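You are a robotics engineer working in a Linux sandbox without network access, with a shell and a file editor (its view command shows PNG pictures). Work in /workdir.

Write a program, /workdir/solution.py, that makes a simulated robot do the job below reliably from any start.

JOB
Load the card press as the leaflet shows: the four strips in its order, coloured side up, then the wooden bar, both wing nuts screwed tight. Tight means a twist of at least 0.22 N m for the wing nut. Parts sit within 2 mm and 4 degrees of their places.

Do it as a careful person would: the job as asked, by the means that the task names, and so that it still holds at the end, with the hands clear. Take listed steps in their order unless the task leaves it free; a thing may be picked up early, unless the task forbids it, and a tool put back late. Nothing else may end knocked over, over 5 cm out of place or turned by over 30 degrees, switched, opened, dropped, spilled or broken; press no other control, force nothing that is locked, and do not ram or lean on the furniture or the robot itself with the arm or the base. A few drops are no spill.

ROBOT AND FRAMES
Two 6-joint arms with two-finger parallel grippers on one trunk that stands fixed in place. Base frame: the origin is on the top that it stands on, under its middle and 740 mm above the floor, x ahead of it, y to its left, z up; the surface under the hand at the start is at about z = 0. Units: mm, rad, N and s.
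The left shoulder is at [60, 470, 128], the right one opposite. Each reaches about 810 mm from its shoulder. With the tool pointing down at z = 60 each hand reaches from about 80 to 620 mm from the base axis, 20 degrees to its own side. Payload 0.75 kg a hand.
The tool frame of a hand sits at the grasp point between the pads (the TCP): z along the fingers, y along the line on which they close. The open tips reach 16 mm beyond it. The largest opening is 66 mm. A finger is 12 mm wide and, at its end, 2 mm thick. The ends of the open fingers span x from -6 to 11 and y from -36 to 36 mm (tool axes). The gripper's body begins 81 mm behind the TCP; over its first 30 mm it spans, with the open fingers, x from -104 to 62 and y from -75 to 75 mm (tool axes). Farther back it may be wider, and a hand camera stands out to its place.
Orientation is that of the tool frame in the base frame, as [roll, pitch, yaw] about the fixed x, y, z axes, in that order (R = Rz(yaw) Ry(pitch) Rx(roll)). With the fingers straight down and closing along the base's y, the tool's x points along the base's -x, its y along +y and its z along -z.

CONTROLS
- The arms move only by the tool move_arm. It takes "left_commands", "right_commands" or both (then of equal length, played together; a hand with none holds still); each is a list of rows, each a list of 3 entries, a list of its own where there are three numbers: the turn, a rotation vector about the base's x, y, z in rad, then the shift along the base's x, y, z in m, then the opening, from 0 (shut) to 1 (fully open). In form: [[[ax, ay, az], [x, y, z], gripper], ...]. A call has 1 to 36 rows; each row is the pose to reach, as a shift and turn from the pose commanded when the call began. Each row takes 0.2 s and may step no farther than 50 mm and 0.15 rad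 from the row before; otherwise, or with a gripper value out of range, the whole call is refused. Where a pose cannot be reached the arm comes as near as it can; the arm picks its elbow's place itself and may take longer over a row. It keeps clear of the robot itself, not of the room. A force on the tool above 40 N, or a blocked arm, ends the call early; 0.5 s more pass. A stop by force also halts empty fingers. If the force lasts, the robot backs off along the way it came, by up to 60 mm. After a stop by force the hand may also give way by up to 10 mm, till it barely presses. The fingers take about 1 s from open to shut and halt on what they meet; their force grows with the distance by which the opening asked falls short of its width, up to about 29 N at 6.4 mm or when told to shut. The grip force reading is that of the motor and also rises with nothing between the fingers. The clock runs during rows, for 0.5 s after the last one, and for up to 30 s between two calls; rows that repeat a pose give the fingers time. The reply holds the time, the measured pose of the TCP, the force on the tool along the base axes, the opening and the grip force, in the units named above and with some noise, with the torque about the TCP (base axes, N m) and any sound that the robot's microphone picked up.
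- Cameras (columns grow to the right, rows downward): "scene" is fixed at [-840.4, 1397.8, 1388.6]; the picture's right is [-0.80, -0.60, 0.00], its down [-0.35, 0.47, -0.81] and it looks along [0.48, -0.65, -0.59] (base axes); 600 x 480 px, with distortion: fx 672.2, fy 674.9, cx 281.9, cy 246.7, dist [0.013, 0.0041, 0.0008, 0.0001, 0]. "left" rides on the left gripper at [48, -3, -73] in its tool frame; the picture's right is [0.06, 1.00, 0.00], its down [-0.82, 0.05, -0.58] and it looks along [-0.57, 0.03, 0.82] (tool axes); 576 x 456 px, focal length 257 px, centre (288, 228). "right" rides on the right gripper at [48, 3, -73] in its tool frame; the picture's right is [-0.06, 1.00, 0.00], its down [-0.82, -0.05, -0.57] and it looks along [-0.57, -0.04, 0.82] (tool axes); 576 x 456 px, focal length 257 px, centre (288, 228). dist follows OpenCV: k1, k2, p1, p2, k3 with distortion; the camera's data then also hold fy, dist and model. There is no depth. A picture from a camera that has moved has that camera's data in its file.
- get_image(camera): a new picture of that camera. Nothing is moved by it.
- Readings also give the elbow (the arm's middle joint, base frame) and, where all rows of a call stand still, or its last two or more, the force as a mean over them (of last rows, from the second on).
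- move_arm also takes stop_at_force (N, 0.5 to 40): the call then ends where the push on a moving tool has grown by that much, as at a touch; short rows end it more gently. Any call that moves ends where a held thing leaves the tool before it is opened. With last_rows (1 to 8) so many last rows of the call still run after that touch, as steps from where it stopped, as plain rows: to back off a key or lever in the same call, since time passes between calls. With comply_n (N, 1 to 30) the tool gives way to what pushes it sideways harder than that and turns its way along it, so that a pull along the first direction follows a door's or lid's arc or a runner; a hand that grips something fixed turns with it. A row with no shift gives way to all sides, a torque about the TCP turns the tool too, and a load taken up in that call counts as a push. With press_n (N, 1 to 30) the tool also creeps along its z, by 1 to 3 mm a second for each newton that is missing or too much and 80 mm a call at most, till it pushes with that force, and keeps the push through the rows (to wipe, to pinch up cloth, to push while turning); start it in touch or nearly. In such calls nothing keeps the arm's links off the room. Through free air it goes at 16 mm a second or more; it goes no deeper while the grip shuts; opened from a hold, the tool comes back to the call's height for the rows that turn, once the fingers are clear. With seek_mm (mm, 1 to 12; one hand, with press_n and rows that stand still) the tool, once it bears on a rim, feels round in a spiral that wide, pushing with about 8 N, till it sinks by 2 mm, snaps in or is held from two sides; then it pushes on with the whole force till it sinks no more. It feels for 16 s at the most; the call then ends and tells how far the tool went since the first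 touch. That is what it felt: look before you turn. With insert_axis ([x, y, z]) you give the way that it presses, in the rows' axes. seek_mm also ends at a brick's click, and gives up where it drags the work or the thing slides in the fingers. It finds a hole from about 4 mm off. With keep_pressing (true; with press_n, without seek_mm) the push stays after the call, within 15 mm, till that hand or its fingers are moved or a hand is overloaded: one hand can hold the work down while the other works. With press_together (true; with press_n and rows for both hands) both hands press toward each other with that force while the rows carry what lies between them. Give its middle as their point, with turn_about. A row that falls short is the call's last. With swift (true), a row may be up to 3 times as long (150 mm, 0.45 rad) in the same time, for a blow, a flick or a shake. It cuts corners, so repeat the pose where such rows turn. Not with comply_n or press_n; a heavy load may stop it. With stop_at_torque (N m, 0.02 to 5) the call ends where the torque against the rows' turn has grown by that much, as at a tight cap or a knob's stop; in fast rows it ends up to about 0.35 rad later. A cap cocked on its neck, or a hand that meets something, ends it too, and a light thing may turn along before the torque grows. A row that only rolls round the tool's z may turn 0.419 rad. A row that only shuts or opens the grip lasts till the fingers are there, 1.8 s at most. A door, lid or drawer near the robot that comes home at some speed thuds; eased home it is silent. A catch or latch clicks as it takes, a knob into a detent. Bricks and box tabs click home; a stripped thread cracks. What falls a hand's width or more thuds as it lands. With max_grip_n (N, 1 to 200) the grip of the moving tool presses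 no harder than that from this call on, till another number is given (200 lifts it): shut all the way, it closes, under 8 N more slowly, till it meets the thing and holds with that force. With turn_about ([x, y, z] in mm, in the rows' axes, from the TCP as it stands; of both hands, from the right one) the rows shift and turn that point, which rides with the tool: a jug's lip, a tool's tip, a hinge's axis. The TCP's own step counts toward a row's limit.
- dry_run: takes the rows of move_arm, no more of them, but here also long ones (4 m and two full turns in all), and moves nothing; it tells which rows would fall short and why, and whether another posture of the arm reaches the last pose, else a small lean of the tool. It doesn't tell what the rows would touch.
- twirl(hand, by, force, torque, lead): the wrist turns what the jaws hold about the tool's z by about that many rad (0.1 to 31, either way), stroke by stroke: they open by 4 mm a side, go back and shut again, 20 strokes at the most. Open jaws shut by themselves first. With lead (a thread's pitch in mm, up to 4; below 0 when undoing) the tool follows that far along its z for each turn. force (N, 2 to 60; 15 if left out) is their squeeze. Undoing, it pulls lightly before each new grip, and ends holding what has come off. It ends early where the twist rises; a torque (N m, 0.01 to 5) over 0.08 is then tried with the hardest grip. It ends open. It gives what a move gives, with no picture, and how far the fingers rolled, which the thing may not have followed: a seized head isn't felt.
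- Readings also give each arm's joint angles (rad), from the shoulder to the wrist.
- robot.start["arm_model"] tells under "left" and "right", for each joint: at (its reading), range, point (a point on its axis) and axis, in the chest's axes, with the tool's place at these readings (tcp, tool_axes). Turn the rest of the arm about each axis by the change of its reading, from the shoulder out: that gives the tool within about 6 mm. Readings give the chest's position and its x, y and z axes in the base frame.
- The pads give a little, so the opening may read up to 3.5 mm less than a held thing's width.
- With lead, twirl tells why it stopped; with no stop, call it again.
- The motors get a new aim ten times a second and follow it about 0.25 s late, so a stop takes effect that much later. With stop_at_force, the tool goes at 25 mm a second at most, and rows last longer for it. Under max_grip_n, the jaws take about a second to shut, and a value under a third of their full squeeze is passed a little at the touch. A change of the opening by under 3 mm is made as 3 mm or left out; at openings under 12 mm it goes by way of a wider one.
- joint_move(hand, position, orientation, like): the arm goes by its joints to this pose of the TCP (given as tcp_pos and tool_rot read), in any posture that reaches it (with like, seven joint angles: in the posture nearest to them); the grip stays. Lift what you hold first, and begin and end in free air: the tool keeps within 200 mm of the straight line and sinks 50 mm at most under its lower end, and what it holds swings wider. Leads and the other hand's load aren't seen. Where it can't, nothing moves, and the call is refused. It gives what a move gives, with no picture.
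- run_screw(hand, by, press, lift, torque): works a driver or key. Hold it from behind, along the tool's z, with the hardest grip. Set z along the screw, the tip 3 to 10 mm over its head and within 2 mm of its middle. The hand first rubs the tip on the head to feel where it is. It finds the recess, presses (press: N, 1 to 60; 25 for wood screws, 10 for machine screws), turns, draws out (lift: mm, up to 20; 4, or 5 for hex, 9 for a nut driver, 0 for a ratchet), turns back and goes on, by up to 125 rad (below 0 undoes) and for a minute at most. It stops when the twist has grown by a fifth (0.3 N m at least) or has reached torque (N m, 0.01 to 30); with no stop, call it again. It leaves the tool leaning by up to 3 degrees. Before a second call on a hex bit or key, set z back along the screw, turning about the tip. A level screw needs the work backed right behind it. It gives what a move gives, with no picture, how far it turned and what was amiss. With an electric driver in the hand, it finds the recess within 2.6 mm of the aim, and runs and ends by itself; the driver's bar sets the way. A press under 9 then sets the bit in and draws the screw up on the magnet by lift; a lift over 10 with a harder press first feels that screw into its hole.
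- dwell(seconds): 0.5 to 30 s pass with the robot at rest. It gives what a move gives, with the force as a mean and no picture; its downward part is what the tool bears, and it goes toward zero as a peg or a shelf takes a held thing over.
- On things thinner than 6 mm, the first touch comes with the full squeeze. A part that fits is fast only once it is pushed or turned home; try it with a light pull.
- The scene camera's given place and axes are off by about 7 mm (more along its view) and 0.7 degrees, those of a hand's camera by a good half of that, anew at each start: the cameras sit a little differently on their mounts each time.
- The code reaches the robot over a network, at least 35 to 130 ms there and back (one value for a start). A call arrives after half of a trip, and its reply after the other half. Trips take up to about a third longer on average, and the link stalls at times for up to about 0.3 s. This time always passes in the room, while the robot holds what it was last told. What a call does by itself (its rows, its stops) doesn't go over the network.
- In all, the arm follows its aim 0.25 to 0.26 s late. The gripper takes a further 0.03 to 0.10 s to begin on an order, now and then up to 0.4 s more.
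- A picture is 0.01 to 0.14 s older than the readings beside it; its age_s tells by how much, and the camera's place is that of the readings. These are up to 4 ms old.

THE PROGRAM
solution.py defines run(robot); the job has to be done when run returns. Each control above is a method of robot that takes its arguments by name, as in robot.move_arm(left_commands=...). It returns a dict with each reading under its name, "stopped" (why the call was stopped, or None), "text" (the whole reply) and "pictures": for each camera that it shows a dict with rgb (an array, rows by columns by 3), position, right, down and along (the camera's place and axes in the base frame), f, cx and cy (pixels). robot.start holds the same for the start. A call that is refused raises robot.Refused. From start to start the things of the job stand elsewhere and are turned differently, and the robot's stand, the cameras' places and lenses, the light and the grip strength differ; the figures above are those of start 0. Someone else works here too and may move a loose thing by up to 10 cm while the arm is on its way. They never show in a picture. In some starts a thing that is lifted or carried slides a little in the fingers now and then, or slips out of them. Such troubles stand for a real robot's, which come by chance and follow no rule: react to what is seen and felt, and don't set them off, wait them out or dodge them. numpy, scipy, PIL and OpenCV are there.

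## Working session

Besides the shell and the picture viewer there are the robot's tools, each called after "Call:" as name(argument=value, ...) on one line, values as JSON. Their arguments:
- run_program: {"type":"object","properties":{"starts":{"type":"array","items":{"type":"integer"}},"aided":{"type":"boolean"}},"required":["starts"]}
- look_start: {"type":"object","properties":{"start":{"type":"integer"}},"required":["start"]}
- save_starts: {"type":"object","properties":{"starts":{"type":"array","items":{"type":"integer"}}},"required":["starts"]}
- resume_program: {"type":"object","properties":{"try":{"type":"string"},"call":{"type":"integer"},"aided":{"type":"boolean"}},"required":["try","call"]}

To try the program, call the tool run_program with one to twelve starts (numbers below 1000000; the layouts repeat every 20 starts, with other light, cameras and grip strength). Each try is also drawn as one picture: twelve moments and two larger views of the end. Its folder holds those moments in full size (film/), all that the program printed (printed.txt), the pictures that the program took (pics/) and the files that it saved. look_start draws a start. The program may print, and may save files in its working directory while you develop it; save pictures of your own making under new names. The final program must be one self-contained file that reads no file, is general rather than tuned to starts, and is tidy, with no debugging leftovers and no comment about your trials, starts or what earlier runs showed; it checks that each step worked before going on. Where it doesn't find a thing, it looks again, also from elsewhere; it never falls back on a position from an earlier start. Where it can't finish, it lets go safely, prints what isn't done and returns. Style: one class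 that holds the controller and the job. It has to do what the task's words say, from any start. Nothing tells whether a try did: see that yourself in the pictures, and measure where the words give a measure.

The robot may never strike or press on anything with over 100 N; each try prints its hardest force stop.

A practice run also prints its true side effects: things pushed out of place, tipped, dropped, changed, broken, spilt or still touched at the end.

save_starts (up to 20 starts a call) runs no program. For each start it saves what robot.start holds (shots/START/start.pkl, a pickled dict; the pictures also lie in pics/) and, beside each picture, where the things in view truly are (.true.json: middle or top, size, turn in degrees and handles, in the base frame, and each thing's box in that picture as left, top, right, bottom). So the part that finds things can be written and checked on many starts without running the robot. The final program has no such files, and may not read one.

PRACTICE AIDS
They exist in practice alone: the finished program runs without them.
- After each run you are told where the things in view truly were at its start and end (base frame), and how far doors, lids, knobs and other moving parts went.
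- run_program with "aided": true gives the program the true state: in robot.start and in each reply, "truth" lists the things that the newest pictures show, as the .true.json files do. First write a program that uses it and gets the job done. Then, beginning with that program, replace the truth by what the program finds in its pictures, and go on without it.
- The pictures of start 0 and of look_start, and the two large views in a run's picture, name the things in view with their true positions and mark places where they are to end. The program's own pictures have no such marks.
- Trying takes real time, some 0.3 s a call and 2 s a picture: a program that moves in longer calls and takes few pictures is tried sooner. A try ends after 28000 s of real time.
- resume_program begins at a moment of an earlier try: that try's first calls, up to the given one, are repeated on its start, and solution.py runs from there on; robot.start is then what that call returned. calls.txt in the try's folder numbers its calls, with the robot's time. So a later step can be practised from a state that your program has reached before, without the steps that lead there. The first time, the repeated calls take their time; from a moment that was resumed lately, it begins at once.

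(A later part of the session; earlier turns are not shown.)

```bash
cd /workdir; for s in 30 31; do echo == $s; grep -v "settle\|holes\|forced\|mark\|TEXT\|feel" runs/030_start$s/dev.txt | cut -c1-150; done;  for s in 32 33; do echo == $s; grep -v "settle\|holes\|forced\|TEXT\|feel\|TROUBLE" runs/030_start$s/dev.txt | cut -c1-150 | head -30; done
```

```text
== 30
[51] located red 50.0 [ -14.8 -239.6   20.1][-0.9 -0.6 -0.1] truth [ -15. -240.   20.] yaw -90 tilt 0 z [18.0, 21.0]
[53]  hold right [  0.  -40.   -3.5] lean 0.1 66.0 raised 0.0
[62]  gripped [  0.4 -40.5  -2.9] 49.3 [-0.2 -0.2 -0.1]
[65] DROPPED at 0.38 [   7.71 -112.67  118.33]
[82] located red 50.0 [   4.3 -181.6   25.3][ 9.4 -1.2 -0.1] truth [   4. -182.   25.] yaw -90 tilt 10 z [8.0, 42.0]
[83]  hold right [  0.  -40.   -3.5] lean 0.1 66.0 raised 0.0
[91]  gripped [  0.8 -39.   -3.2] 49.3 [-0.6 -0.4  0.5]
[92] TROUBLE the right hand was stopped in row 5 (right hand): the held thing left the tool; the commanded pose is now the measured one
[110] located red 50.0 [   0.5 -182.9   24.9][ 9.3 -1.5  0.2] truth [   1. -183.   25.] yaw -90 tilt 9 z [8.0, 42.0]
[111]  hold right [  0.  -40.   -3.5] lean 0.1 66.0 raised 0.0
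[118]  gripped [  0.6 -39.5  -2.9] 49.7 [-0.1  0.9  0.6]
[134] red stacked True
[134] located white 50.0 [ 74.9 239.8  19.6][ 0.4 -2.   0.1] truth [ 75. 240.  20.] yaw -90 tilt 0 z [18.0, 21.0]
[137]  hold left [  0.  -40.   -3.5] lean 0.1 66.0 raised 0.0
[146]  gripped [ -0.1 -40.6  -4.7] 49.3 [-0.1  0.4 -0.1]
[149] DROPPED at 0.2 [ 60.57 161.8  112.64]
[166] located white 50.0 [ 77.8 208.5  19.5][ 0.1 -1.4  0.6] truth [ 78. 208.  20.] yaw -89 tilt 0 z [18.0, 21.0]
[167]  hold left [  0.  -40.   -3.5] lean 0.1 66.0 raised 0.0
[174]  gripped [ -0.  -40.5  -2.9] 49.3 [ 0.9 -0.2 -0.8]
[190] white stacked True
[190] located blue 50.0 [-14.9 239.8  19.8][ 0.5  0.3 -0. ] truth [-15. 240.  20.] yaw -90 tilt 0 z [18.0, 21.0]
[191]  hold left [  0.  -40.   -3.5] lean 0.1 66.0 raised 0.0
[203]  gripped [ -0.7 -39.9  -3. ] 49.3 [-0.6  0.9 -0.7]
[206] DROPPED at 0.45 [  7.31  77.61 113.82]
[223] located blue 50.0 [ 12.8 161.   45.8][-22.7  -1.7   3.9] truth [ 13. 161.  46.] yaw -86 tilt 23 z [8.0, 84.0]
[224]  hold left [  0.  -40.   -3.5] lean 0.1 66.0 raised 0.0
[233]  gripped [ -0.4 -39.4  -3.3] 49.3 [ 1.7 -1.6 -0.3]
[247] blue stacked True
[247] located black 50.0 [  75.1 -239.7   18.8][-0.6 -0.8 -0.2] truth [  75. -240.   20.] yaw -90 tilt 0 z [18.0, 21.0]
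[250]  hold right [  0.  -40.   -3.5] lean 0.1 66.0 raised 0.0
[258]  gripped [  1.2 -39.4  -3.7] 49.3 [ 0.3  1.1 -1. ]
[259] TROUBLE the right hand was stopped in row 5 (right hand): the held thing left the tool; the commanded pose is now the measured one
[277] located black 50.0 [  71.4 -243.6   18.9][   0.3   -0.4 -179.7] truth [  71. -244.   20.] yaw -90 tilt 0 z [18.0, 21.0]
[278]  hold right [  0.  -40.   -3.5] lean 0.1 66.0 raised 0.0
[286]  gripped [ -1.1 -40.7  -5.3] 49.7 [-0.8  0.3 -0.3]
[289] DROPPED at 0.78 [ -3.37 -47.49 106.99]
[306] located black 50.0 [ 49.9 -64.3  15.6][-0.5 14.7  0.6] truth [ 50. -65.  15.] yaw -89 tilt 13 z [8.0, 23.0]
[307]  hold right [  0.  -55.   -0.6] lean 0.1 66.0 raised 2.9
[316]  gripped [  1.  -54.5   2.1] 49.3 [0.9 0.5 1.9]
[317] TROUBLE the right hand was stopped in row 3 (right hand): the held thing left the tool; the commanded pose is now the measured one
[335] located black 50.0 [ 53.3 -69.4  15.2][-0.5 10.6 -6.4] truth [ 53. -69.  15.] yaw -96 tilt 9 z [8.0, 23.0]
[336]  hold right [  0. -55.  -3.] lean 0.1 66.0 raised 0.5
[345]  gripped [  0.9 -52.8  -0.8] 49.7 [-0.2 -1.3  3.7]
[365] black stacked True
[365] located wood 42.0 [-120.   258.1   17. ][ 0.1  0.6 10.8] truth [-120.  258.   17.] yaw -79 tilt 0 z [8.0, 26.0]
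[368]  hold left [  0. -40.  -3.] lean 0.1 66.0 raised 0.0
[377]  gripped [  0.  -39.8  -4. ] 41.3 [-0.1 -0.3  1.3]
[380] DROPPED at 0.79 [  7.47  40.08 106.94]
[397] located wood 42.0 [-79.6  51.8  17.3][-0.2  1.   4.5] truth [-80.  52.  17.] yaw -86 tilt 180 z [8.0, 26.0]
[398]  hold left [  0. -40.  -3.] lean 0.1 51.0 raised 0.0
[408]  gripped [  0.  -40.9  -3.2] 41.3 [0.  0.9 0. ]
[423] wood stacked True
[423] ALL STACKED
== 31
[51] located red 50.0 [ -14.8 -239.5   20.7][-1.6  0.1 -0.2] truth [ -15. -240.   20.] yaw -90 tilt 0 z [18.0, 21.0]
[53]  hold right [  0.  -40.   -3.5] lean 0.2 66.0 raised 0.0
[62]  gripped [ -1.2 -41.1  -4. ] 49.4 [-1.8 -1.1 -0.5]
[67] DROPPED at 0.89 [ -3.34 -44.83 108.24]
[83] located red 50.0 [ 41.  -50.1  24.4][-0.  38.5  0. ] truth [ 41. -50.  24.] yaw -90 tilt 37 z [8.0, 41.0]
[94]  dragged
[94] TROUBLE red had to be laid flat first
[111] located red 50.0 [ 20.4 -40.9  36.5][-0.2  0.3 13.2] truth [ 20. -40.  38.] yaw -77 tilt 0 z [36.0, 39.0]
[113]  hold right [  0.  -70.   -3.5] lean 0.2 66.0 raised 0.0
[121]  gripped [  0.6 -69.3  -2.7] 49.6 [2.8 2.3 0.9]
[146] red stacked True
[146] located white 50.0 [ 74.6 239.4  20.2][ 1.  -3.9  0.3] truth [ 75. 240.  20.] yaw -90 tilt 0 z [18.0, 21.0]
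[149]  hold left [  0.  -40.   -3.5] lean 0.1 66.0 raised 0.0
[157]  gripped [  1.5 -39.2  -2.7] 49.4 [-2.7  0.6 -0.2]
[160] DROPPED at 0.53 [ 17.5   75.3  114.23]
[176] located white 50.0 [ 61.6 134.5  19.3][ 0.8 -2.3 -0.1] truth [ 62. 135.  19.] yaw -90 tilt 1 z [16.0, 22.0]
[177]  hold left [  0.  -40.   -2.4] lean 0.1 66.0 raised 1.1
[187]  gripped [ -1.5 -43.   -2.3] 49.6 [-1.4  0.9  0.1]
[203] white stacked True
[203] located blue 50.0 [-15.  239.5  20.5][ 1.  -0.1 -0.1] truth [-15. 240.  20.] yaw -90 tilt 0 z [18.0, 21.0]
[204]  hold left [  0.  -40.   -3.5] lean 0.1 66.0 raised 0.0
[214]  gripped [ -0.  -39.6  -2.3] 49.6 [-0.3 -0.6  0.3]
[217] DROPPED at 0.59 [ -4.45  41.27 110.49]
[234] located blue 50.0 [ 45.9 121.1  15. ][-0.3  8.2 21.7] truth [ 46. 121.  16.] yaw -68 tilt 10 z [8.0, 24.0]
[235]  hold left [  0.  -25.   -3.4] lean 0.1 66.0 raised 0.1
[244]  gripped [ -0.3 -24.6  -2. ] 49.4 [-0.2 -0.8 -0.2]
[264] blue stacked True
[264] located black 50.0 [  75.1 -240.1   18.4][ -0.4   0.6 179.8] truth [  75. -240.   20.] yaw -90 tilt 0 z [18.0, 21.0]
[267]  hold right [  0.  -40.   -3.5] lean 0.2 66.0 raised 0.0
[276]  gripped [  1.7 -38.7  -3.4] 49.6 [2.4 0.6 1.1]
[279] DROPPED at 0.35 [  36.99 -106.31  113.82]
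[296] located black 50.0 [  71.9 -174.1   18.7][-2.6 -1.1 -0.3] truth [  72. -174.   19.] yaw -90 tilt 3 z [13.0, 25.0]
[297]  hold right [  0.  -40.   -3.5] lean 0.2 66.0 raised 0.0
[304]  gripped [  1.3 -38.9  -3.1] 49.6 [ 1.   1.1 -0.6]
[339] black stacked True
[371] located wood 42.0 [-153.9  263.4   16.8][-0.1  1.4 16.1] truth [-154.  264.   17.] yaw -74 tilt 0 z [8.0, 26.0]
[372]  hold left [  0. -40.  -3.] lean 0.1 66.0 raised 0.0
[380]  gripped [ -0.1 -40.1  -3.1] 41.4 [-1.9 -0.1 -0.8]
[383] DROPPED at 1 [-167.31  306.01   81.08]
[400] located wood 42.0 [-189.3  263.2   14.4][-0.4 -7.1  8.7] truth [-190.  263.   14.] yaw -81 tilt 8 z [0.0, 28.0]
[401]  hold left [  0. -40.  -3.] lean 0.1 66.0 raised 0.0
[408]  gripped [ -0.2 -39.6  -2.8] 41.4 [-0.8  0.8 -0.3]
[429] wood stacked True
[429] ALL STACKED
== 32
[51] mark load_slab red t= None
[51] located red 50.0 [ -14.9 -239.4   20.8][-1.   0.1  0.1] truth [ -15. -240.   20.] yaw -90 tilt 0 z [18.0, 21.0]
[53]  hold right [  0.  -40.   -3.5] lean 0.1 66.0 raised 0.0
[60]  gripped [ -1.6 -40.1  -3. ] 49.4 [ 1.2  1.  -0.6]
[63] DROPPED at 0.6 [ -1.49 -43.06 109.5 ]
[65] mark load_slab red t= 124.1
[80] located red 50.0 [  47.3 -108.8   27. ][ 27.8   4.8 162.3] truth [  48. -109.   28.] yaw -105 tilt 21 z [8.0, 48.0]
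[81]  hold right [  0.  -40.   -3.5] lean 0.1 66.0 raised 0.0
[93] mark load_slab red t= 196.8
[108] located red 50.0 [  62.8 -119.5   18.9][ -6.8  -4.2 -41.5] truth [  63. -119.   19.] yaw -132 tilt 6 z [8.0, 30.0]
[109]  hold right [  0.  -40.   -3.5] lean 0.3 66.0 raised 0.0
[116]  gripped [ -0.4 -38.2  -3.2] 49.6 [0.7 0.8 0.5]
[131] red stacked True
[131] mark load_slab white t= None
[131] located white 50.0 [ 74.8 239.6  19.8][ 0.5 -2.1  0.1] truth [ 75. 240.  20.] yaw -90 tilt 0 z [18.0, 21.0]
[134]  hold left [  0.  -40.   -3.5] lean 0.1 66.0 raised 0.0
[141]  gripped [  0.2 -40.   -2.3] 49.4 [ 0.8  0.3 -0.5]
[144] DROPPED at 0.86 [ -4.12  43.46 112.05]
[146] mark load_slab white t= 323.9
[161] located white 50.0 [34.8 49.9 31.8][ 1.4 45.3  3.4] truth [35. 50. 31.] yaw -87 tilt 46 z [8.0, 54.0]
[171]  dragged
[172] mark load_slab white t= 390.1
[187] located white 50.0 [33.7 49.8 31.4][ 1.3 44.7  3.2] truth [34. 50. 31.] yaw -88 tilt 46 z [8.0, 54.0]
[197]  dragged
[199] mark load_slab white t= 461.4
[214] located white 50.0 [34.  49.7 30.8][ 1.2 44.6  3.4] truth [34. 50. 31.] yaw -87 tilt 45 z [8.0, 54.0]
[224]  dragged
[226] mark load_slab white t= 530.7
[241] located white 50.0 [34.4 50.  30.6][ 1.2 43.7  3.2] truth [34. 50. 31.] yaw -87 tilt 45 z [8.0, 54.0]
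[251]  dragged
== 33
[51] mark load_slab red t= None
[51] located red 50.0 [ -14.9 -239.9   19.9][-0.5 -0.3  0. ] truth [ -15. -240.   20.] yaw -90 tilt 0 z [18.0, 21.0]
[53]  hold right [  0.  -40.   -3.5] lean 0.4 66.0 raised 0.0
[62]  gripped [ -0.6 -39.2  -2.8] 49.4 [ 0.5 -0.5  0.7]
[65] DROPPED at 0.32 [  12.27 -114.16  119.09]
[67] mark load_slab red t= 136.5
[82] located red 50.0 [   8.9 -171.3   43.5][21.  -1.5  0.5] truth [   9. -171.   44.] yaw -89 tilt 21 z [8.0, 80.0]
[83]  hold right [  0.  -40.   -3.5] lean 0.4 66.0 raised 0.0
[92]  gripped [ -1.8 -39.2  -3.3] 49.4 [-0.8 -0.8  1.2]
[131] red stacked True
[131] mark load_slab white t= None
[131] located white 50.0 [ 75.2 240.   18.9][ 0.2 -1.6  0.1] truth [ 75. 240.  20.] yaw -90 tilt 0 z [18.0, 21.0]
[134]  hold left [  0.  -40.   -3.5] lean 0.1 66.0 raised 0.0
[143]  gripped [ -1.2 -41.2  -4.6] 49.4 [2.7 0.1 0.1]
[146] DROPPED at 0.96 [ -2.51  43.09 107.81]
[148] mark load_slab white t= 352.5
[163] located white 50.0 [40.9 44.5 25.6][-0.2 41.6 -0.2] truth [41. 45. 26.] yaw -90 tilt 42 z [8.0, 44.0]
[173]  dragged
[175] mark load_slab white t= 421.5
[190] located white 50.0 [40.6 44.6 26.1][-0.1 41.7 -0. ] truth [41. 45. 26.] yaw -90 tilt 42 z [8.0, 44.0]
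[200]  dragged
[202] mark load_slab white t= 493.6
[217] located white 50.0 [40.5 44.8 26.1][-0.1 41.7 -0.1] truth [41. 45. 26.] yaw -90 tilt 42 z [8.0, 44.0]
[226]  dragged
[228] mark load_slab white t= 562.8
[243] located white 50.0 [40.6 44.6 25.8][-0.1 41.6 -0.1] truth [41. 45. 26.] yaw -90 tilt 42 z [8.0, 44.0]
[253]  dragged
[255] mark load_slab white t= 634.9
[270] located white 50.0 [40.3 44.9 26.1][-0.1 41.7 -0.1] truth [41. 45. 26.] yaw -90 tilt 42 z [8.0, 44.0]
[279]  dragged
```

```bash
cd /workdir; ls; wc -l src/*.py job.py; cat build.sh; cat full.py; cat dev.py
```

```text
__pycache__
build.sh
d1.py
d2.py
dev.py
e1.py
e2.py
e3.py
e4.py
e5.py
e6.py
ed.py
fake.py
fit0.pkl
full.py
g0.py
g1.py
g2.py
g3.py
g4.py
g5.py
g6.py
g7.py
h0.py
h1.py
h10.py
h11.py
h2.py
h3.py
h4.py
h5.py
h6.py
h7.py
h8.py
h9.py
job.py
k0.py
k1.py
k10.py
k11.py
k12.py
k13.py
k2.py
k3.py
k4.py
k5.py
k6.py
k7.py
k8.py
k9.py
lg.sh
mkviews.py
mont.py
mont2.py
mont3.py
old
p1.py
p2.py
pics
plot.py
runs
shots
solution.py
src
start0
t0.py
t1.py
t2.py
t3.py
t4.py
tab.py
v
viz.py
vv.py
   233 src/a_math.py
   134 src/b_grid.py
    24 src/c_press.py
    77 src/d_edges.py
   166 src/e_slab.py
   167 src/f_nut.py
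    42 src/g_page.py
    24 src/l_const.py
   401 src/m_ctrl.py
   190 src/n_slab.py
   301 src/o_nut.py
  1759 job.py
  3518 total
#!/bin/sh
cd /workdir; cat src/[a-z]_*.py > job.py
import sys; sys.path.insert(0,'/workdir')
from dev import *
def run(robot):
    j=Dev(robot)
    try: j.run(); j.say('END',j.robot.last.get('time_s'))
    finally: j.dump()
"""development wrapper: logging, saved state for resuming"""
import traceback,sys,pickle,copy,time,os,glob
import numpy as np,cv2
import job
from job import *
np.set_printoptions(suppress=True,linewidth=200,precision=2)
class Rec:
    def __init__(s,robot,n=0): s._r=robot; s.n=n; s.start=robot.start; s.Refused=robot.Refused; s.last=robot.start; s.truth=robot.start.get('truth'); s.log=[]
    def __getattr__(s,name):
        f=getattr(s._r,name)
        def g(**kw):
            r=f(**kw); s.n+=1; s.last=r
            if name=='get_image': s.truth=r.get('truth')
            s.log.append((s.n,name,kw,{k:v for k,v in r.items() if k!='pictures'}))
            return r
        return g
def nutfmt(T):
    ax=T[:3,2]; up=T[:3,:3].T@Z
    return '%s yaw %.0f tilt %.0f roll %.0f span %.0f'%(carry(T,NUT_MIDDLE).round(1),np.degrees(np.arctan2(ax[1],ax[0])),np.degrees(np.arccos(np.clip(ax[2],-1,1))),np.degrees(np.arctan(up[0]/(up[1]+1e-9))),np.degrees(np.arctan2(T[1,0],T[0,0])))
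_fit_nut=job.fit_nut; _refine=job.refine_nut; _thr=job.fit_threaded_nut
class Dev(CardPressJob):
    def __init__(s,robot,resume=None):
        s.f=open('dev.txt','w',buffering=1); s.views=[]
        if resume:
            d=pickle.load(open(resume,'rb')); s.robot=Rec(robot,d.pop('n')); s.__dict__.update(d)
        else:
            super().__init__(Rec(robot)); s.P=None
        def fit(*a,**k):
            r=_fit_nut(*a,**k); s.say(' fit_nut %.2f'%r[0],nutfmt(r[1]),'truth',s.near('wing nut',r[1][:3,3])); return r
        job.fit_nut=fit
        def thr(*a,**k):
            r=_thr(*a,**k); s.say(' on_stud %.2f'%r[0],r[1][:3,3].round(1),nutfmt(r[1]),'truth',s.near('wing nut',r[1][:3,3])); return r
        job.fit_threaded_nut=thr
        if not hasattr(s,'page'): s.page=page_frame(157,0,0)
        for a in s.arms: a.__dict__.setdefault('threaded',False)
    def near(s,name,p):
        T=[t for t in (s.robot.truth or []) if name in t['name']]
        if not T or s.P is None: return None
        t=min(T,key=lambda t:np.linalg.norm(np.array(t['centre'])-s.P-p)); return '%s yaw %.0f tilt %.0f z %s'%(np.array(t['centre'])-s.P,t['yaw'],t['tilt'],t['foot_top_z'])
    def say(s,*a):
        print('[%d]'%s.robot.n,*[np.round(x,2) if isinstance(x,(np.ndarray,float)) else x for x in a],file=s.f)
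    def mark(s,name=''):
        d={k:v for k,v in s.__dict__.items() if k not in('robot','f','views')}; d['n']=s.robot.n
        d=copy.deepcopy(d)
        for a in d['arms']:
            a.overviews=a.overviews if s.stack_top<66 else []
        pickle.dump(d,open('state_%d.pkl'%s.robot.n,'wb')); s.say('mark',name,'t=',s.robot.last.get('time_s'))
    def look(s,arm):
        n=len(arm.fixes); v=super().look(arm)
        s.views.append(SimpleNamespace(n=s.robot.n,arm=arm.name,truth=s.robot.truth,kind=[f.name for f in traceback.extract_stack()[-5:-1]],**{k:x for k,x in vars(v).items() if k not in('rgb','tones','fingers')}))
        if s.P is None:
            for t in s.robot.truth or []:
                if t['name']=='card press': s.P=np.array(t['centre'])*[1,1,0]
        if len(arm.fixes)==n: s.say('no fix')
        return v
    def dump(s):
        pickle.dump(s.views,open('views.pkl','wb')); pickle.dump(s.robot.log,open('log.pkl','wb'))
    def show(s,arm,T,tag=''):
        m=offset(T,s.pose(arm)); s.say(tag,'miss',m[3:].round(1),np.degrees(m[:3]).round(1),'F',arm.force,'open',arm.opening,s.robot.last.get(arm.name+'_gripper_force'),s.robot.last.get('stopped') or '')
    def insist(s,step,*a):
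        def g(*a):
            s.mark('%s %s'%(step.__name__,getattr(a[0],'name','') if a else ''))
            try: return step(*a)
            except RuntimeError as e: s.say('TROUBLE',e); raise
        return super().insist(g,*a)
    def locate_slab(s,part):
        p=super().locate_slab(part); s.say('located',part.colour,p[1].size[0],fmt(p[0]),'truth',s.near('bar' if part.colour=='wood' else 'strip',p[0][:3,3])); return p
    def pick_slab(s,part,arm,pose,hold,opening,raised):
        s.say(' hold',arm.name,carry(hold,16*Z).round(1),'lean %.1f'%np.arcsin(hold[1,2]),opening,'raised %.1f'%raised); g=super().pick_slab(part,arm,pose,hold,opening,raised); s.say(' gripped',carry(inverse(g),16*Z).round(1),arm.opening,arm.force); return g
    def drag_slab(s,part,pose):
        super().drag_slab(part,pose); s.say(' dragged')
    def held_slab(s,arm,part,grip,*a):
        g=super().held_slab(arm,part,grip,*a); s.say(' ',arm.name,'holes',carry(s.pose(arm)@g,[[0,-80,-part.size[2]/2],[0,80,-part.size[2]/2]]).round(1).ravel(),'slip',np.degrees(offset(grip,g)[:3]).round(1),offset(grip,g)[3:].round(1),'F',arm.force,arm.opening); return g
    def stacked(s,arm,part):
        r=super().stacked(arm,part); s.say(part.colour,'stacked',r); return r
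    def settle(s,arm,pose,*a,**k):
        n=s.robot.n; super().settle(arm,pose,*a,**k); m=offset(s.pose(arm),pose); s.say('  settle',s.robot.n-n,m[3:].round(1),np.degrees(m[:3]).round(1)); return m
    def feel_down(s,arm,pose,r,d):
        super().feel_down(arm,pose,r,d); s.show(arm,pose,' feel %.1f'%r)
    def sweep(s,*a):
        r=super().sweep(*a); s.say('sightings',['%.2f %s'%(c,x[:2].round()) for c,x in r[:8]]); return r
    def pinch(s,arm,nut,pose,*a):
        def rf(*a,**k):
            r=_refine(*a,**k); s.say(' recheck %.2f'%r[0],offset(a[2],r[1])[3:].round(1)); return r
        job.refine_nut=rf
        try: super().pinch(arm,nut,pose,*a)
        finally: job.refine_nut=_refine
        s.show(arm,pose,'pinch '+arm.name)
    def set_down(s,arm,pose):
        super().set_down(arm,pose); s.show(arm,pose,'set_down')
    def plan_setting_down(s,*a):
        t=time.process_time(); r=super().plan_setting_down(*a); s.say('plan',r[0],np.degrees(r[1]),'%.1fs'%(time.process_time()-t)); return r
    def start_nut(s,arm,held):
        s.held=held; s.mark('start_nut'); super().start_nut(arm,held); s.say('started',carry(s.pose(arm),held[:3,3]),'F',arm.force); s.mark('screw')
    def check_boss(s,arm):
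        s.say('  boss',arm.opening,'at',s.pose(arm)[:3,3].round(1),'F',arm.force); super().check_boss(arm)
    def roll(s,arm,by,*a,**k):
        r=super().roll(arm,by,*a,**k)
        if by>0: s.say('  roll %.2f wound %.2f'%(by,s.wound(arm)),'T',arm.torque,'F',arm.force,'at',s.pose(arm)[:3,3].round(1),arm.opening)
        return r
    def allowed(s,arm,poses,*a):
        r=super().allowed(arm,poses,*a)
        if not r: s.say('not allowed',s.robot.last['text'][:200])
        return r
    def act(s,c,**k):
        r=super().act(c,**k)
        std=('time_s','left_','right_','chest','joints allow','truth')
        extra=[l for l in r['text'].split('\n') if l.strip() and not l.startswith(std) and 'joints allow' not in l and 'stops so far' not in l]
        if extra: s.say('TEXT',extra)
        return r
def fmt(T): return str(T[:3,3].round(1))+str(np.degrees(offset(np.eye(4),T)[:3]).round(1))

class DropDev(Dev):
    """lets go of things on purpose, to practise the recoveries"""
    drop=None
    def go(s,arm,*poses):
        if s.drop is not None and arm.source is not None:
            f,s.drop=s.drop,None
            aims=[arm.aim]
            if f<0:
                p=s.pose(arm); poses=[shifted(p@frame(turn(np.sign(s.dice.normal())*1.0*X)),-25*Z)]; f=1
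            for pose in poses:
                for aim in s.way(arm,aims[-1],pose): aims+=s.between(arm,aims[-1],aim,48.)
            aims=aims[1:]; k=min(int(f*len(aims)),len(aims)-1); aims=(aims+aims[-1:]*2)[:k+3]
            kw=s.rows(arm,aims); arm.grip=min(1,(arm.opening+9)/66)
            for r in kw[arm.name+'_commands'][k:]: r[2]=arm.grip
            s.act('move_arm',**kw); arm.aim=aims[-1]; arm.source=None; s.say('DROPPED at',f,s.pose(arm)[:3,3])
            raise RuntimeError('forced drop')
        super().go(arm,*poses)
    def things(s,name):
        return [(np.array(t['centre'])-s.P,t['yaw'],t['tilt'],t['foot_top_z']) for t in s.robot.truth if name in t['name']]
```

```bash
cd /workdir; cat src/a_math.py src/l_const.py
```

```text
"""Loads the card press: four strips in the leaflet's order, the bar, two wing nuts.

All work is done in the press's frame (origin under its middle, y along it, z up from the
table). Each arm calibrates itself on the printed grid of the board. Units: mm, rad, N, s.
"""
from contextlib import suppress
from itertools import product
from operator import itemgetter
from types import SimpleNamespace

import cv2
import numpy as np
from scipy import ndimage
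from scipy.spatial.transform import Rotation

X, Y, Z = np.eye(3)
JOINTS = [0, 1, 3, 4, 5, 6]

BOARD_TOP = 8.0
BOARD_X, BOARD_Y = (-170.0, 130.0), (-350.0, 350.0)
GRID = 20.0
BLOCK_TOP, BAR_TOP = 36.0, 66.0
STUD_Y, STUD_TOP = 80.0, 77.0
STRIP = np.array([50.0, 190.0, 3.0])
BAR = np.array([42.0, 200.0, 18.0])
HOLE_RADIUS = 4.5
BLOCK = np.array([46.0, 216.0, 20.0])
BOSS_RADIUS, BOSS_HEIGHT = 8.0, 9.0
WING = [(7.8, 1.8), (16, 5.2), (20.3, 13.5), (20, 15), (18.3, 19), (16, 19.8), (12.2, 18.3), (7, 9)]
NUT_MIDDLE = np.array([0, 0, 10.0])
# Ways in which a nut comes to rest: the bore's tilt and the roll about it, in degrees.
NUT_ATTITUDES = [(0, 0), (90, 0), (90, 20), (90, -20), (106, 25), (106, -25), (122, 0), (136, 0)]
PAGE_WIDTH, PAGE_SLOPE, PAGE_FOOT = 420.0, np.radians(60), 5.0
# The leaflet and the room behind it, as middle and half size in the page's frame.
PAGE_BOX = np.array([(0, 0, -300), (PAGE_WIDTH / 2 + 5, 400, 305)])
# Where the leaflet's steps 2 to 5 draw the strip that comes next, from the middle of its foot.
STEPS = np.array([(-50, 228, 0), (51, 228, 0), (152, 228, 0), (-151, 141, 0)], float)
# The printed colours as shares of the paper's.
INKS = {"black": (0.2, 0.2, 0.22), "blue": (0.23, 0.34, 0.64), "red": (0.7, 0.23, 0.23),
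        "white": (0.92, 0.9, 0.86)}
FINGER_TIP = 16.0
FINGER = np.array([[6, 0, 16], [-6, 0, 16], [6, 2, 16], [-22, 6, -58], [22, 34, -50], [-22, 60, -58]], float)
FULL_OPENING = 66.0
# Points on the outside of the gripper: on its rail, camera, motor and wrist, then on its fingers.
HAND = np.array([(x, side * y, z) for x, y, z in (
    (12, 75, -81), (-12, 75, -81), (12, 45, -81), (-12, 45, -81), (0, 75, -105), (62, 22, -75), (62, 22, -105),
    (-55, 30, -90), (-104, 30, -100), (-104, 0, -100), (-100, 30, -150), (-50, 35, -150), (40, 30, -150),
    (0, 40, -200), (0, 25, -45), (0, 12, -10)) for side in (-1, 1)], float)
# Boxes round what is fixed, as x, y, half width, half length and top: the board, the full stack,
# the block, the deck, its brackets, the studs, the strips' rests and the room that the nuts take.
FIXTURES = np.array(
    [(-20, 0, 150, 350, BOARD_TOP), (0, 0, 25, 100, BAR_TOP), (0, 0, 23, 108, BLOCK_TOP), (0, 0, 40, 115, 16)]
    + [(side * x, end * y, *size) for side in (-1, 1) for end in (-1, 1)
       for x, y, *size in ((45, 103, 4, 14, 18), (37, 120, 12, 4, 18))]
    + [(0, y, 5, 5, STUD_TOP) for y in (-STUD_Y, STUD_Y)]
    + [(x, y, 18, 5, 18) for x in (-15, 75) for y in (-295, -185, 185, 295)]
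    + [(0, y, 21, 21, 87) for y in (-STUD_Y, STUD_Y)], float)
# Posts round the trunk and the arms' feet, as x, y, radius and height in the base frame.
POSTS = np.array([(0, 0, 50, 60), (0, 0, 35, 120), (-25, 0, 35, 400), (60, 470, 68, 300), (60, -470, 68, 300),
                  (60, 470, 112, 12), (60, -470, 112, 12)], float)


# ---------------------------------------------------------------- frames

def turn(vector):
    return cv2.Rodrigues(np.asarray(vector, float))[0]


def frame(rotation=np.eye(3), place=(0, 0, 0)):
    pose = np.eye(4)
    pose[:3, :3], pose[:3, 3] = rotation, place
    return pose


def squared(matrix):
    """The rotation nearest to a rounded matrix."""
    left, _, right = np.linalg.svd(matrix)
    return left @ right


def inverse(pose):
    return frame(pose[:3, :3].T, -pose[:3, :3].T @ pose[:3, 3])


def carry(pose, points):
    return np.asarray(points, float) @ pose[:3, :3].T + pose[:3, 3]


def offset(start, end):
    """Turn and shift from one pose to another, along the outer axes."""
    spin = Rotation.from_matrix(end[:3, :3] @ start[:3, :3].T).as_rotvec()
    return np.r_[spin, end[:3, 3] - start[:3, 3]]


def nudged(pose, step):
    return frame(turn(step[:3]) @ pose[:3, :3], pose[:3, 3] + step[3:])


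def shifted(pose, shift):
    return frame(pose[:3, :3], pose[:3, 3] + shift)


def withdrawn(pose, by):
    return shifted(pose, -by * pose[:3, 2])


def downward(place, yaw, lean=0.0):
    """Fingers down, the camera on the side opposite to yaw; lean tips the hand off that side."""
    return frame(turn(yaw * Z) @ np.diag([-1.0, 1, -1]) @ turn(lean * Y), place)


def spread(angle, length):
    return np.diag([np.radians(angle) ** 2] * 3 + [length ** 2] * 3)


def unit(vectors):
    return vectors / np.maximum(np.linalg.norm(vectors, axis=-1, keepdims=True), 1e-12)


def wrapped(angle):
    return (angle + np.pi) % (2 * np.pi) - np.pi


def ground_under(points, stack_top=BAR_TOP, margin=0.0):
    """The height of the table, or of what is fixed on it, under each point."""
    boxes = FIXTURES[:-2].copy()
    boxes[1, 4] = stack_top
    under = (np.abs(points[..., None, :2] - boxes[:, :2]) < boxes[:, 2:4] + margin).all(-1)
    return (under * boxes[:, 4]).max(-1)


def finger_points(opening):
    """Points on the lower ends of the fingers, in the tool's frame."""
    return np.array([(x * (6 + 0.25 * up), side * (opening / 2 + out * (2 + 0.45 * up)), FINGER_TIP - up)
                     for up in (0, 8, 20, 40) for x in (-1, 0, 1) for side in (-1, 1) for out in (0, 0.5, 1)])


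# ---------------------------------------------------------------- arm kinematics

def chain(arm, joints):
    """The tool's pose as the robot reads it, with each joint's axis and a point on it."""
    link, axes, points = np.eye(4), [], []
    for axis, point, angle in zip(arm.axes, arm.points, joints - arm.zero):
        axes.append(link[:3, :3] @ axis)
        points.append(carry(link, point))
        rotation = turn(axis * angle)
        link = link @ frame(rotation, point - rotation @ point)
    return link @ arm.tool, np.array(axes), np.array(points)


def jacobian(place, axes, points):
    return np.r_[axes.T, np.cross(axes, place - points).T]


def solve_joints(arm, pose, joints):
    """Joint angles near the given ones for a read pose, and the distance that is left."""
    scale = np.array([200.0] * 3 + [1.0] * 3)
    for _ in range(40):
        tool, axes, points = chain(arm, joints)
        miss = offset(tool, pose) * scale
        if np.abs(miss).max() < 0.01:
            break
        slope = jacobian(tool[:3, 3], axes, points) * scale[:, None]
        step = np.linalg.solve(slope.T @ slope + 25 * np.eye(6), slope.T @ miss)
        joints = joints + step / max(1.0, np.abs(step).max() / 0.5)
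    return joints, np.linalg.norm(miss)


def read_joints(arm, reply):
    """Joint angles from the rounded readings, refined by the tool's pose."""
    joints = np.array(reply[arm.name + "_joint angles"])[JOINTS]
    pose = frame(Rotation.from_euler("xyz", reply[arm.name + "_tool_rot"]).as_matrix(),
                 reply[arm.name + "_tcp_pos"])
    tool, axes, points = chain(arm, joints)
    scale = np.array([1500.0] * 3 + [10.0] * 3)
    slope = jacobian(tool[:3, 3], axes, points) * scale[:, None]
    return joints + np.linalg.solve(slope.T @ slope + 1500.0 ** 2 * np.eye(6),
                                    slope.T @ (offset(tool, pose) * scale))


def footing(arm):
    """From the arm's read frame to the press's. arm.errors holds, three numbers each, the
    foot's turn and shift, then six joint offsets, then the camera's turn and shift."""
    rotation = turn(arm.errors[:3])
    return frame(rotation, arm.points[0] - rotation @ arm.points[0] + arm.errors[3:6])


def true_tool(arm, joints):
    return footing(arm) @ chain(arm, joints + arm.errors[6:12])[0]


def true_mount(arm):
    return nudged(arm.mount, arm.errors[12:])


def true_camera(arm, joints):
    """The camera's pose in the press's frame, and how it depends on the arm's errors."""
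    foot = footing(arm)
    tool, axes, points = chain(arm, joints + arm.errors[6:12])
    tool = foot @ tool
    camera = tool @ true_mount(arm)
    place = camera[:3, 3]
    slope = np.zeros((6, 18))
    slope[:, :3] = jacobian(place, np.eye(3), carry(foot, arm.points[0]))
    slope[3:, 3:6] = np.eye(3)
    slope[:, 6:12] = jacobian(place, axes @ foot[:3, :3].T, carry(foot, points))
    slope[:3, 12:15] = slope[3:, 15:] = tool[:3, :3]
    return camera, slope


def calibrate(arm):
    """Fits the arm's errors to all the camera poses that were measured on the grid."""
    prior = np.diag(1 / np.r_[0.004, 0.004, 0.03, 100, 100, 2, [0.03] * 6, [0.008] * 3, [3] * 3] ** 2)
    for _ in range(3):
        normal, pull = prior.copy(), prior @ (arm.guess - arm.errors)
        for joints, seen, weight in arm.fixes:
            camera, slope = true_camera(arm, joints)
            miss = offset(camera, seen)
            weight = weight / (1 + miss @ weight @ miss / 30)
            normal += slope.T @ weight @ slope
            pull += slope.T @ weight @ miss
        arm.errors = arm.errors + np.linalg.solve(normal, pull)
    arm.doubt = np.linalg.inv(normal)


def weight_sag(arm, joints):
    """How far the joints come to rest off their aims, on average."""
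    tool, axes, points = chain(arm, joints)
    levers = np.array([(points[2] - points[1]) / 300, (points[4] - points[2]) / 300, tool[:3, 2]])
    upper, fore, hand = (axes @ np.cross(Z, levers).T).T
    return np.array([0, 20 * upper[1] + 3 * fore[1] + 10 * hand[1], -13 * fore[2], 15 * hand[3],
                     9 * hand[4] + 27, 0]) / 1000


DITHER = np.array([9, 20, -16, 5, 6, 10]) / 1000
TRAVEL = 130.0
BOSS_GRIP = 0.5
TIPPING = np.radians(54)
NUT_SCORE = 0.35
LEAD_IN = 4.0
FIRST_TURN = 4.8
# The opening at which the fingers straddle a nut's boss, how far they roll from there till
# they meet its wings, and the wrist's roll at the end of a stroke.
FORK, FORK_PLAY, STROKE_END = 24.0, 0.95, 2.05
TWIST = 0.42
ATTEMPTS = 8
SEARCH_RADII = (1.4, 1.8, 2.5, 1.8, 3.0)
# Places to look from, for the left arm and mirrored for the right: x, y, z, yaw, lean.
PRESS_VIEWS = [(-30, 100, 210, -0.2, 0.1), (0, 110, 160, -1.0, 0.0), (-90, 60, 240, 0.0, 0.0),
               (40, 170, 200, -1.0, -0.2), (-60, 180, 250, -0.3, 0.2), (-90, 0, 200, -0.6, -0.2)]
SURVEY = [(-40, 110, 160, -0.4, 0.1), (-20, 100, 150, -1.1, 0.0), (0, 110, 140, -1.7, -0.2),
          (-30, 260, 140, -2.1, 0.4), (-70, 200, 140, 1.4, 0.2)]
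OVERVIEWS = [(-130, 60, 220, 0.0, 0.3), (-70, 250, 230, 0.0, 0.4), (30, 230, 190, -1.57, 0.25)]
NUT_VIEWS = [(10, 70, 190, -3.0, 0.1), (10, 250, 190, -3.0, 0.1), (-90, 190, 170, -3.0, 0.25),
             (-100, 230, 170, 1.57, 0.2)]
LEAFLET_VIEWS = [(-50, 40, 190, 0.0, -0.6), (-10, 110, 170, -0.2, -0.7), (-30, 120, 170, 0.3, -0.6)]
```

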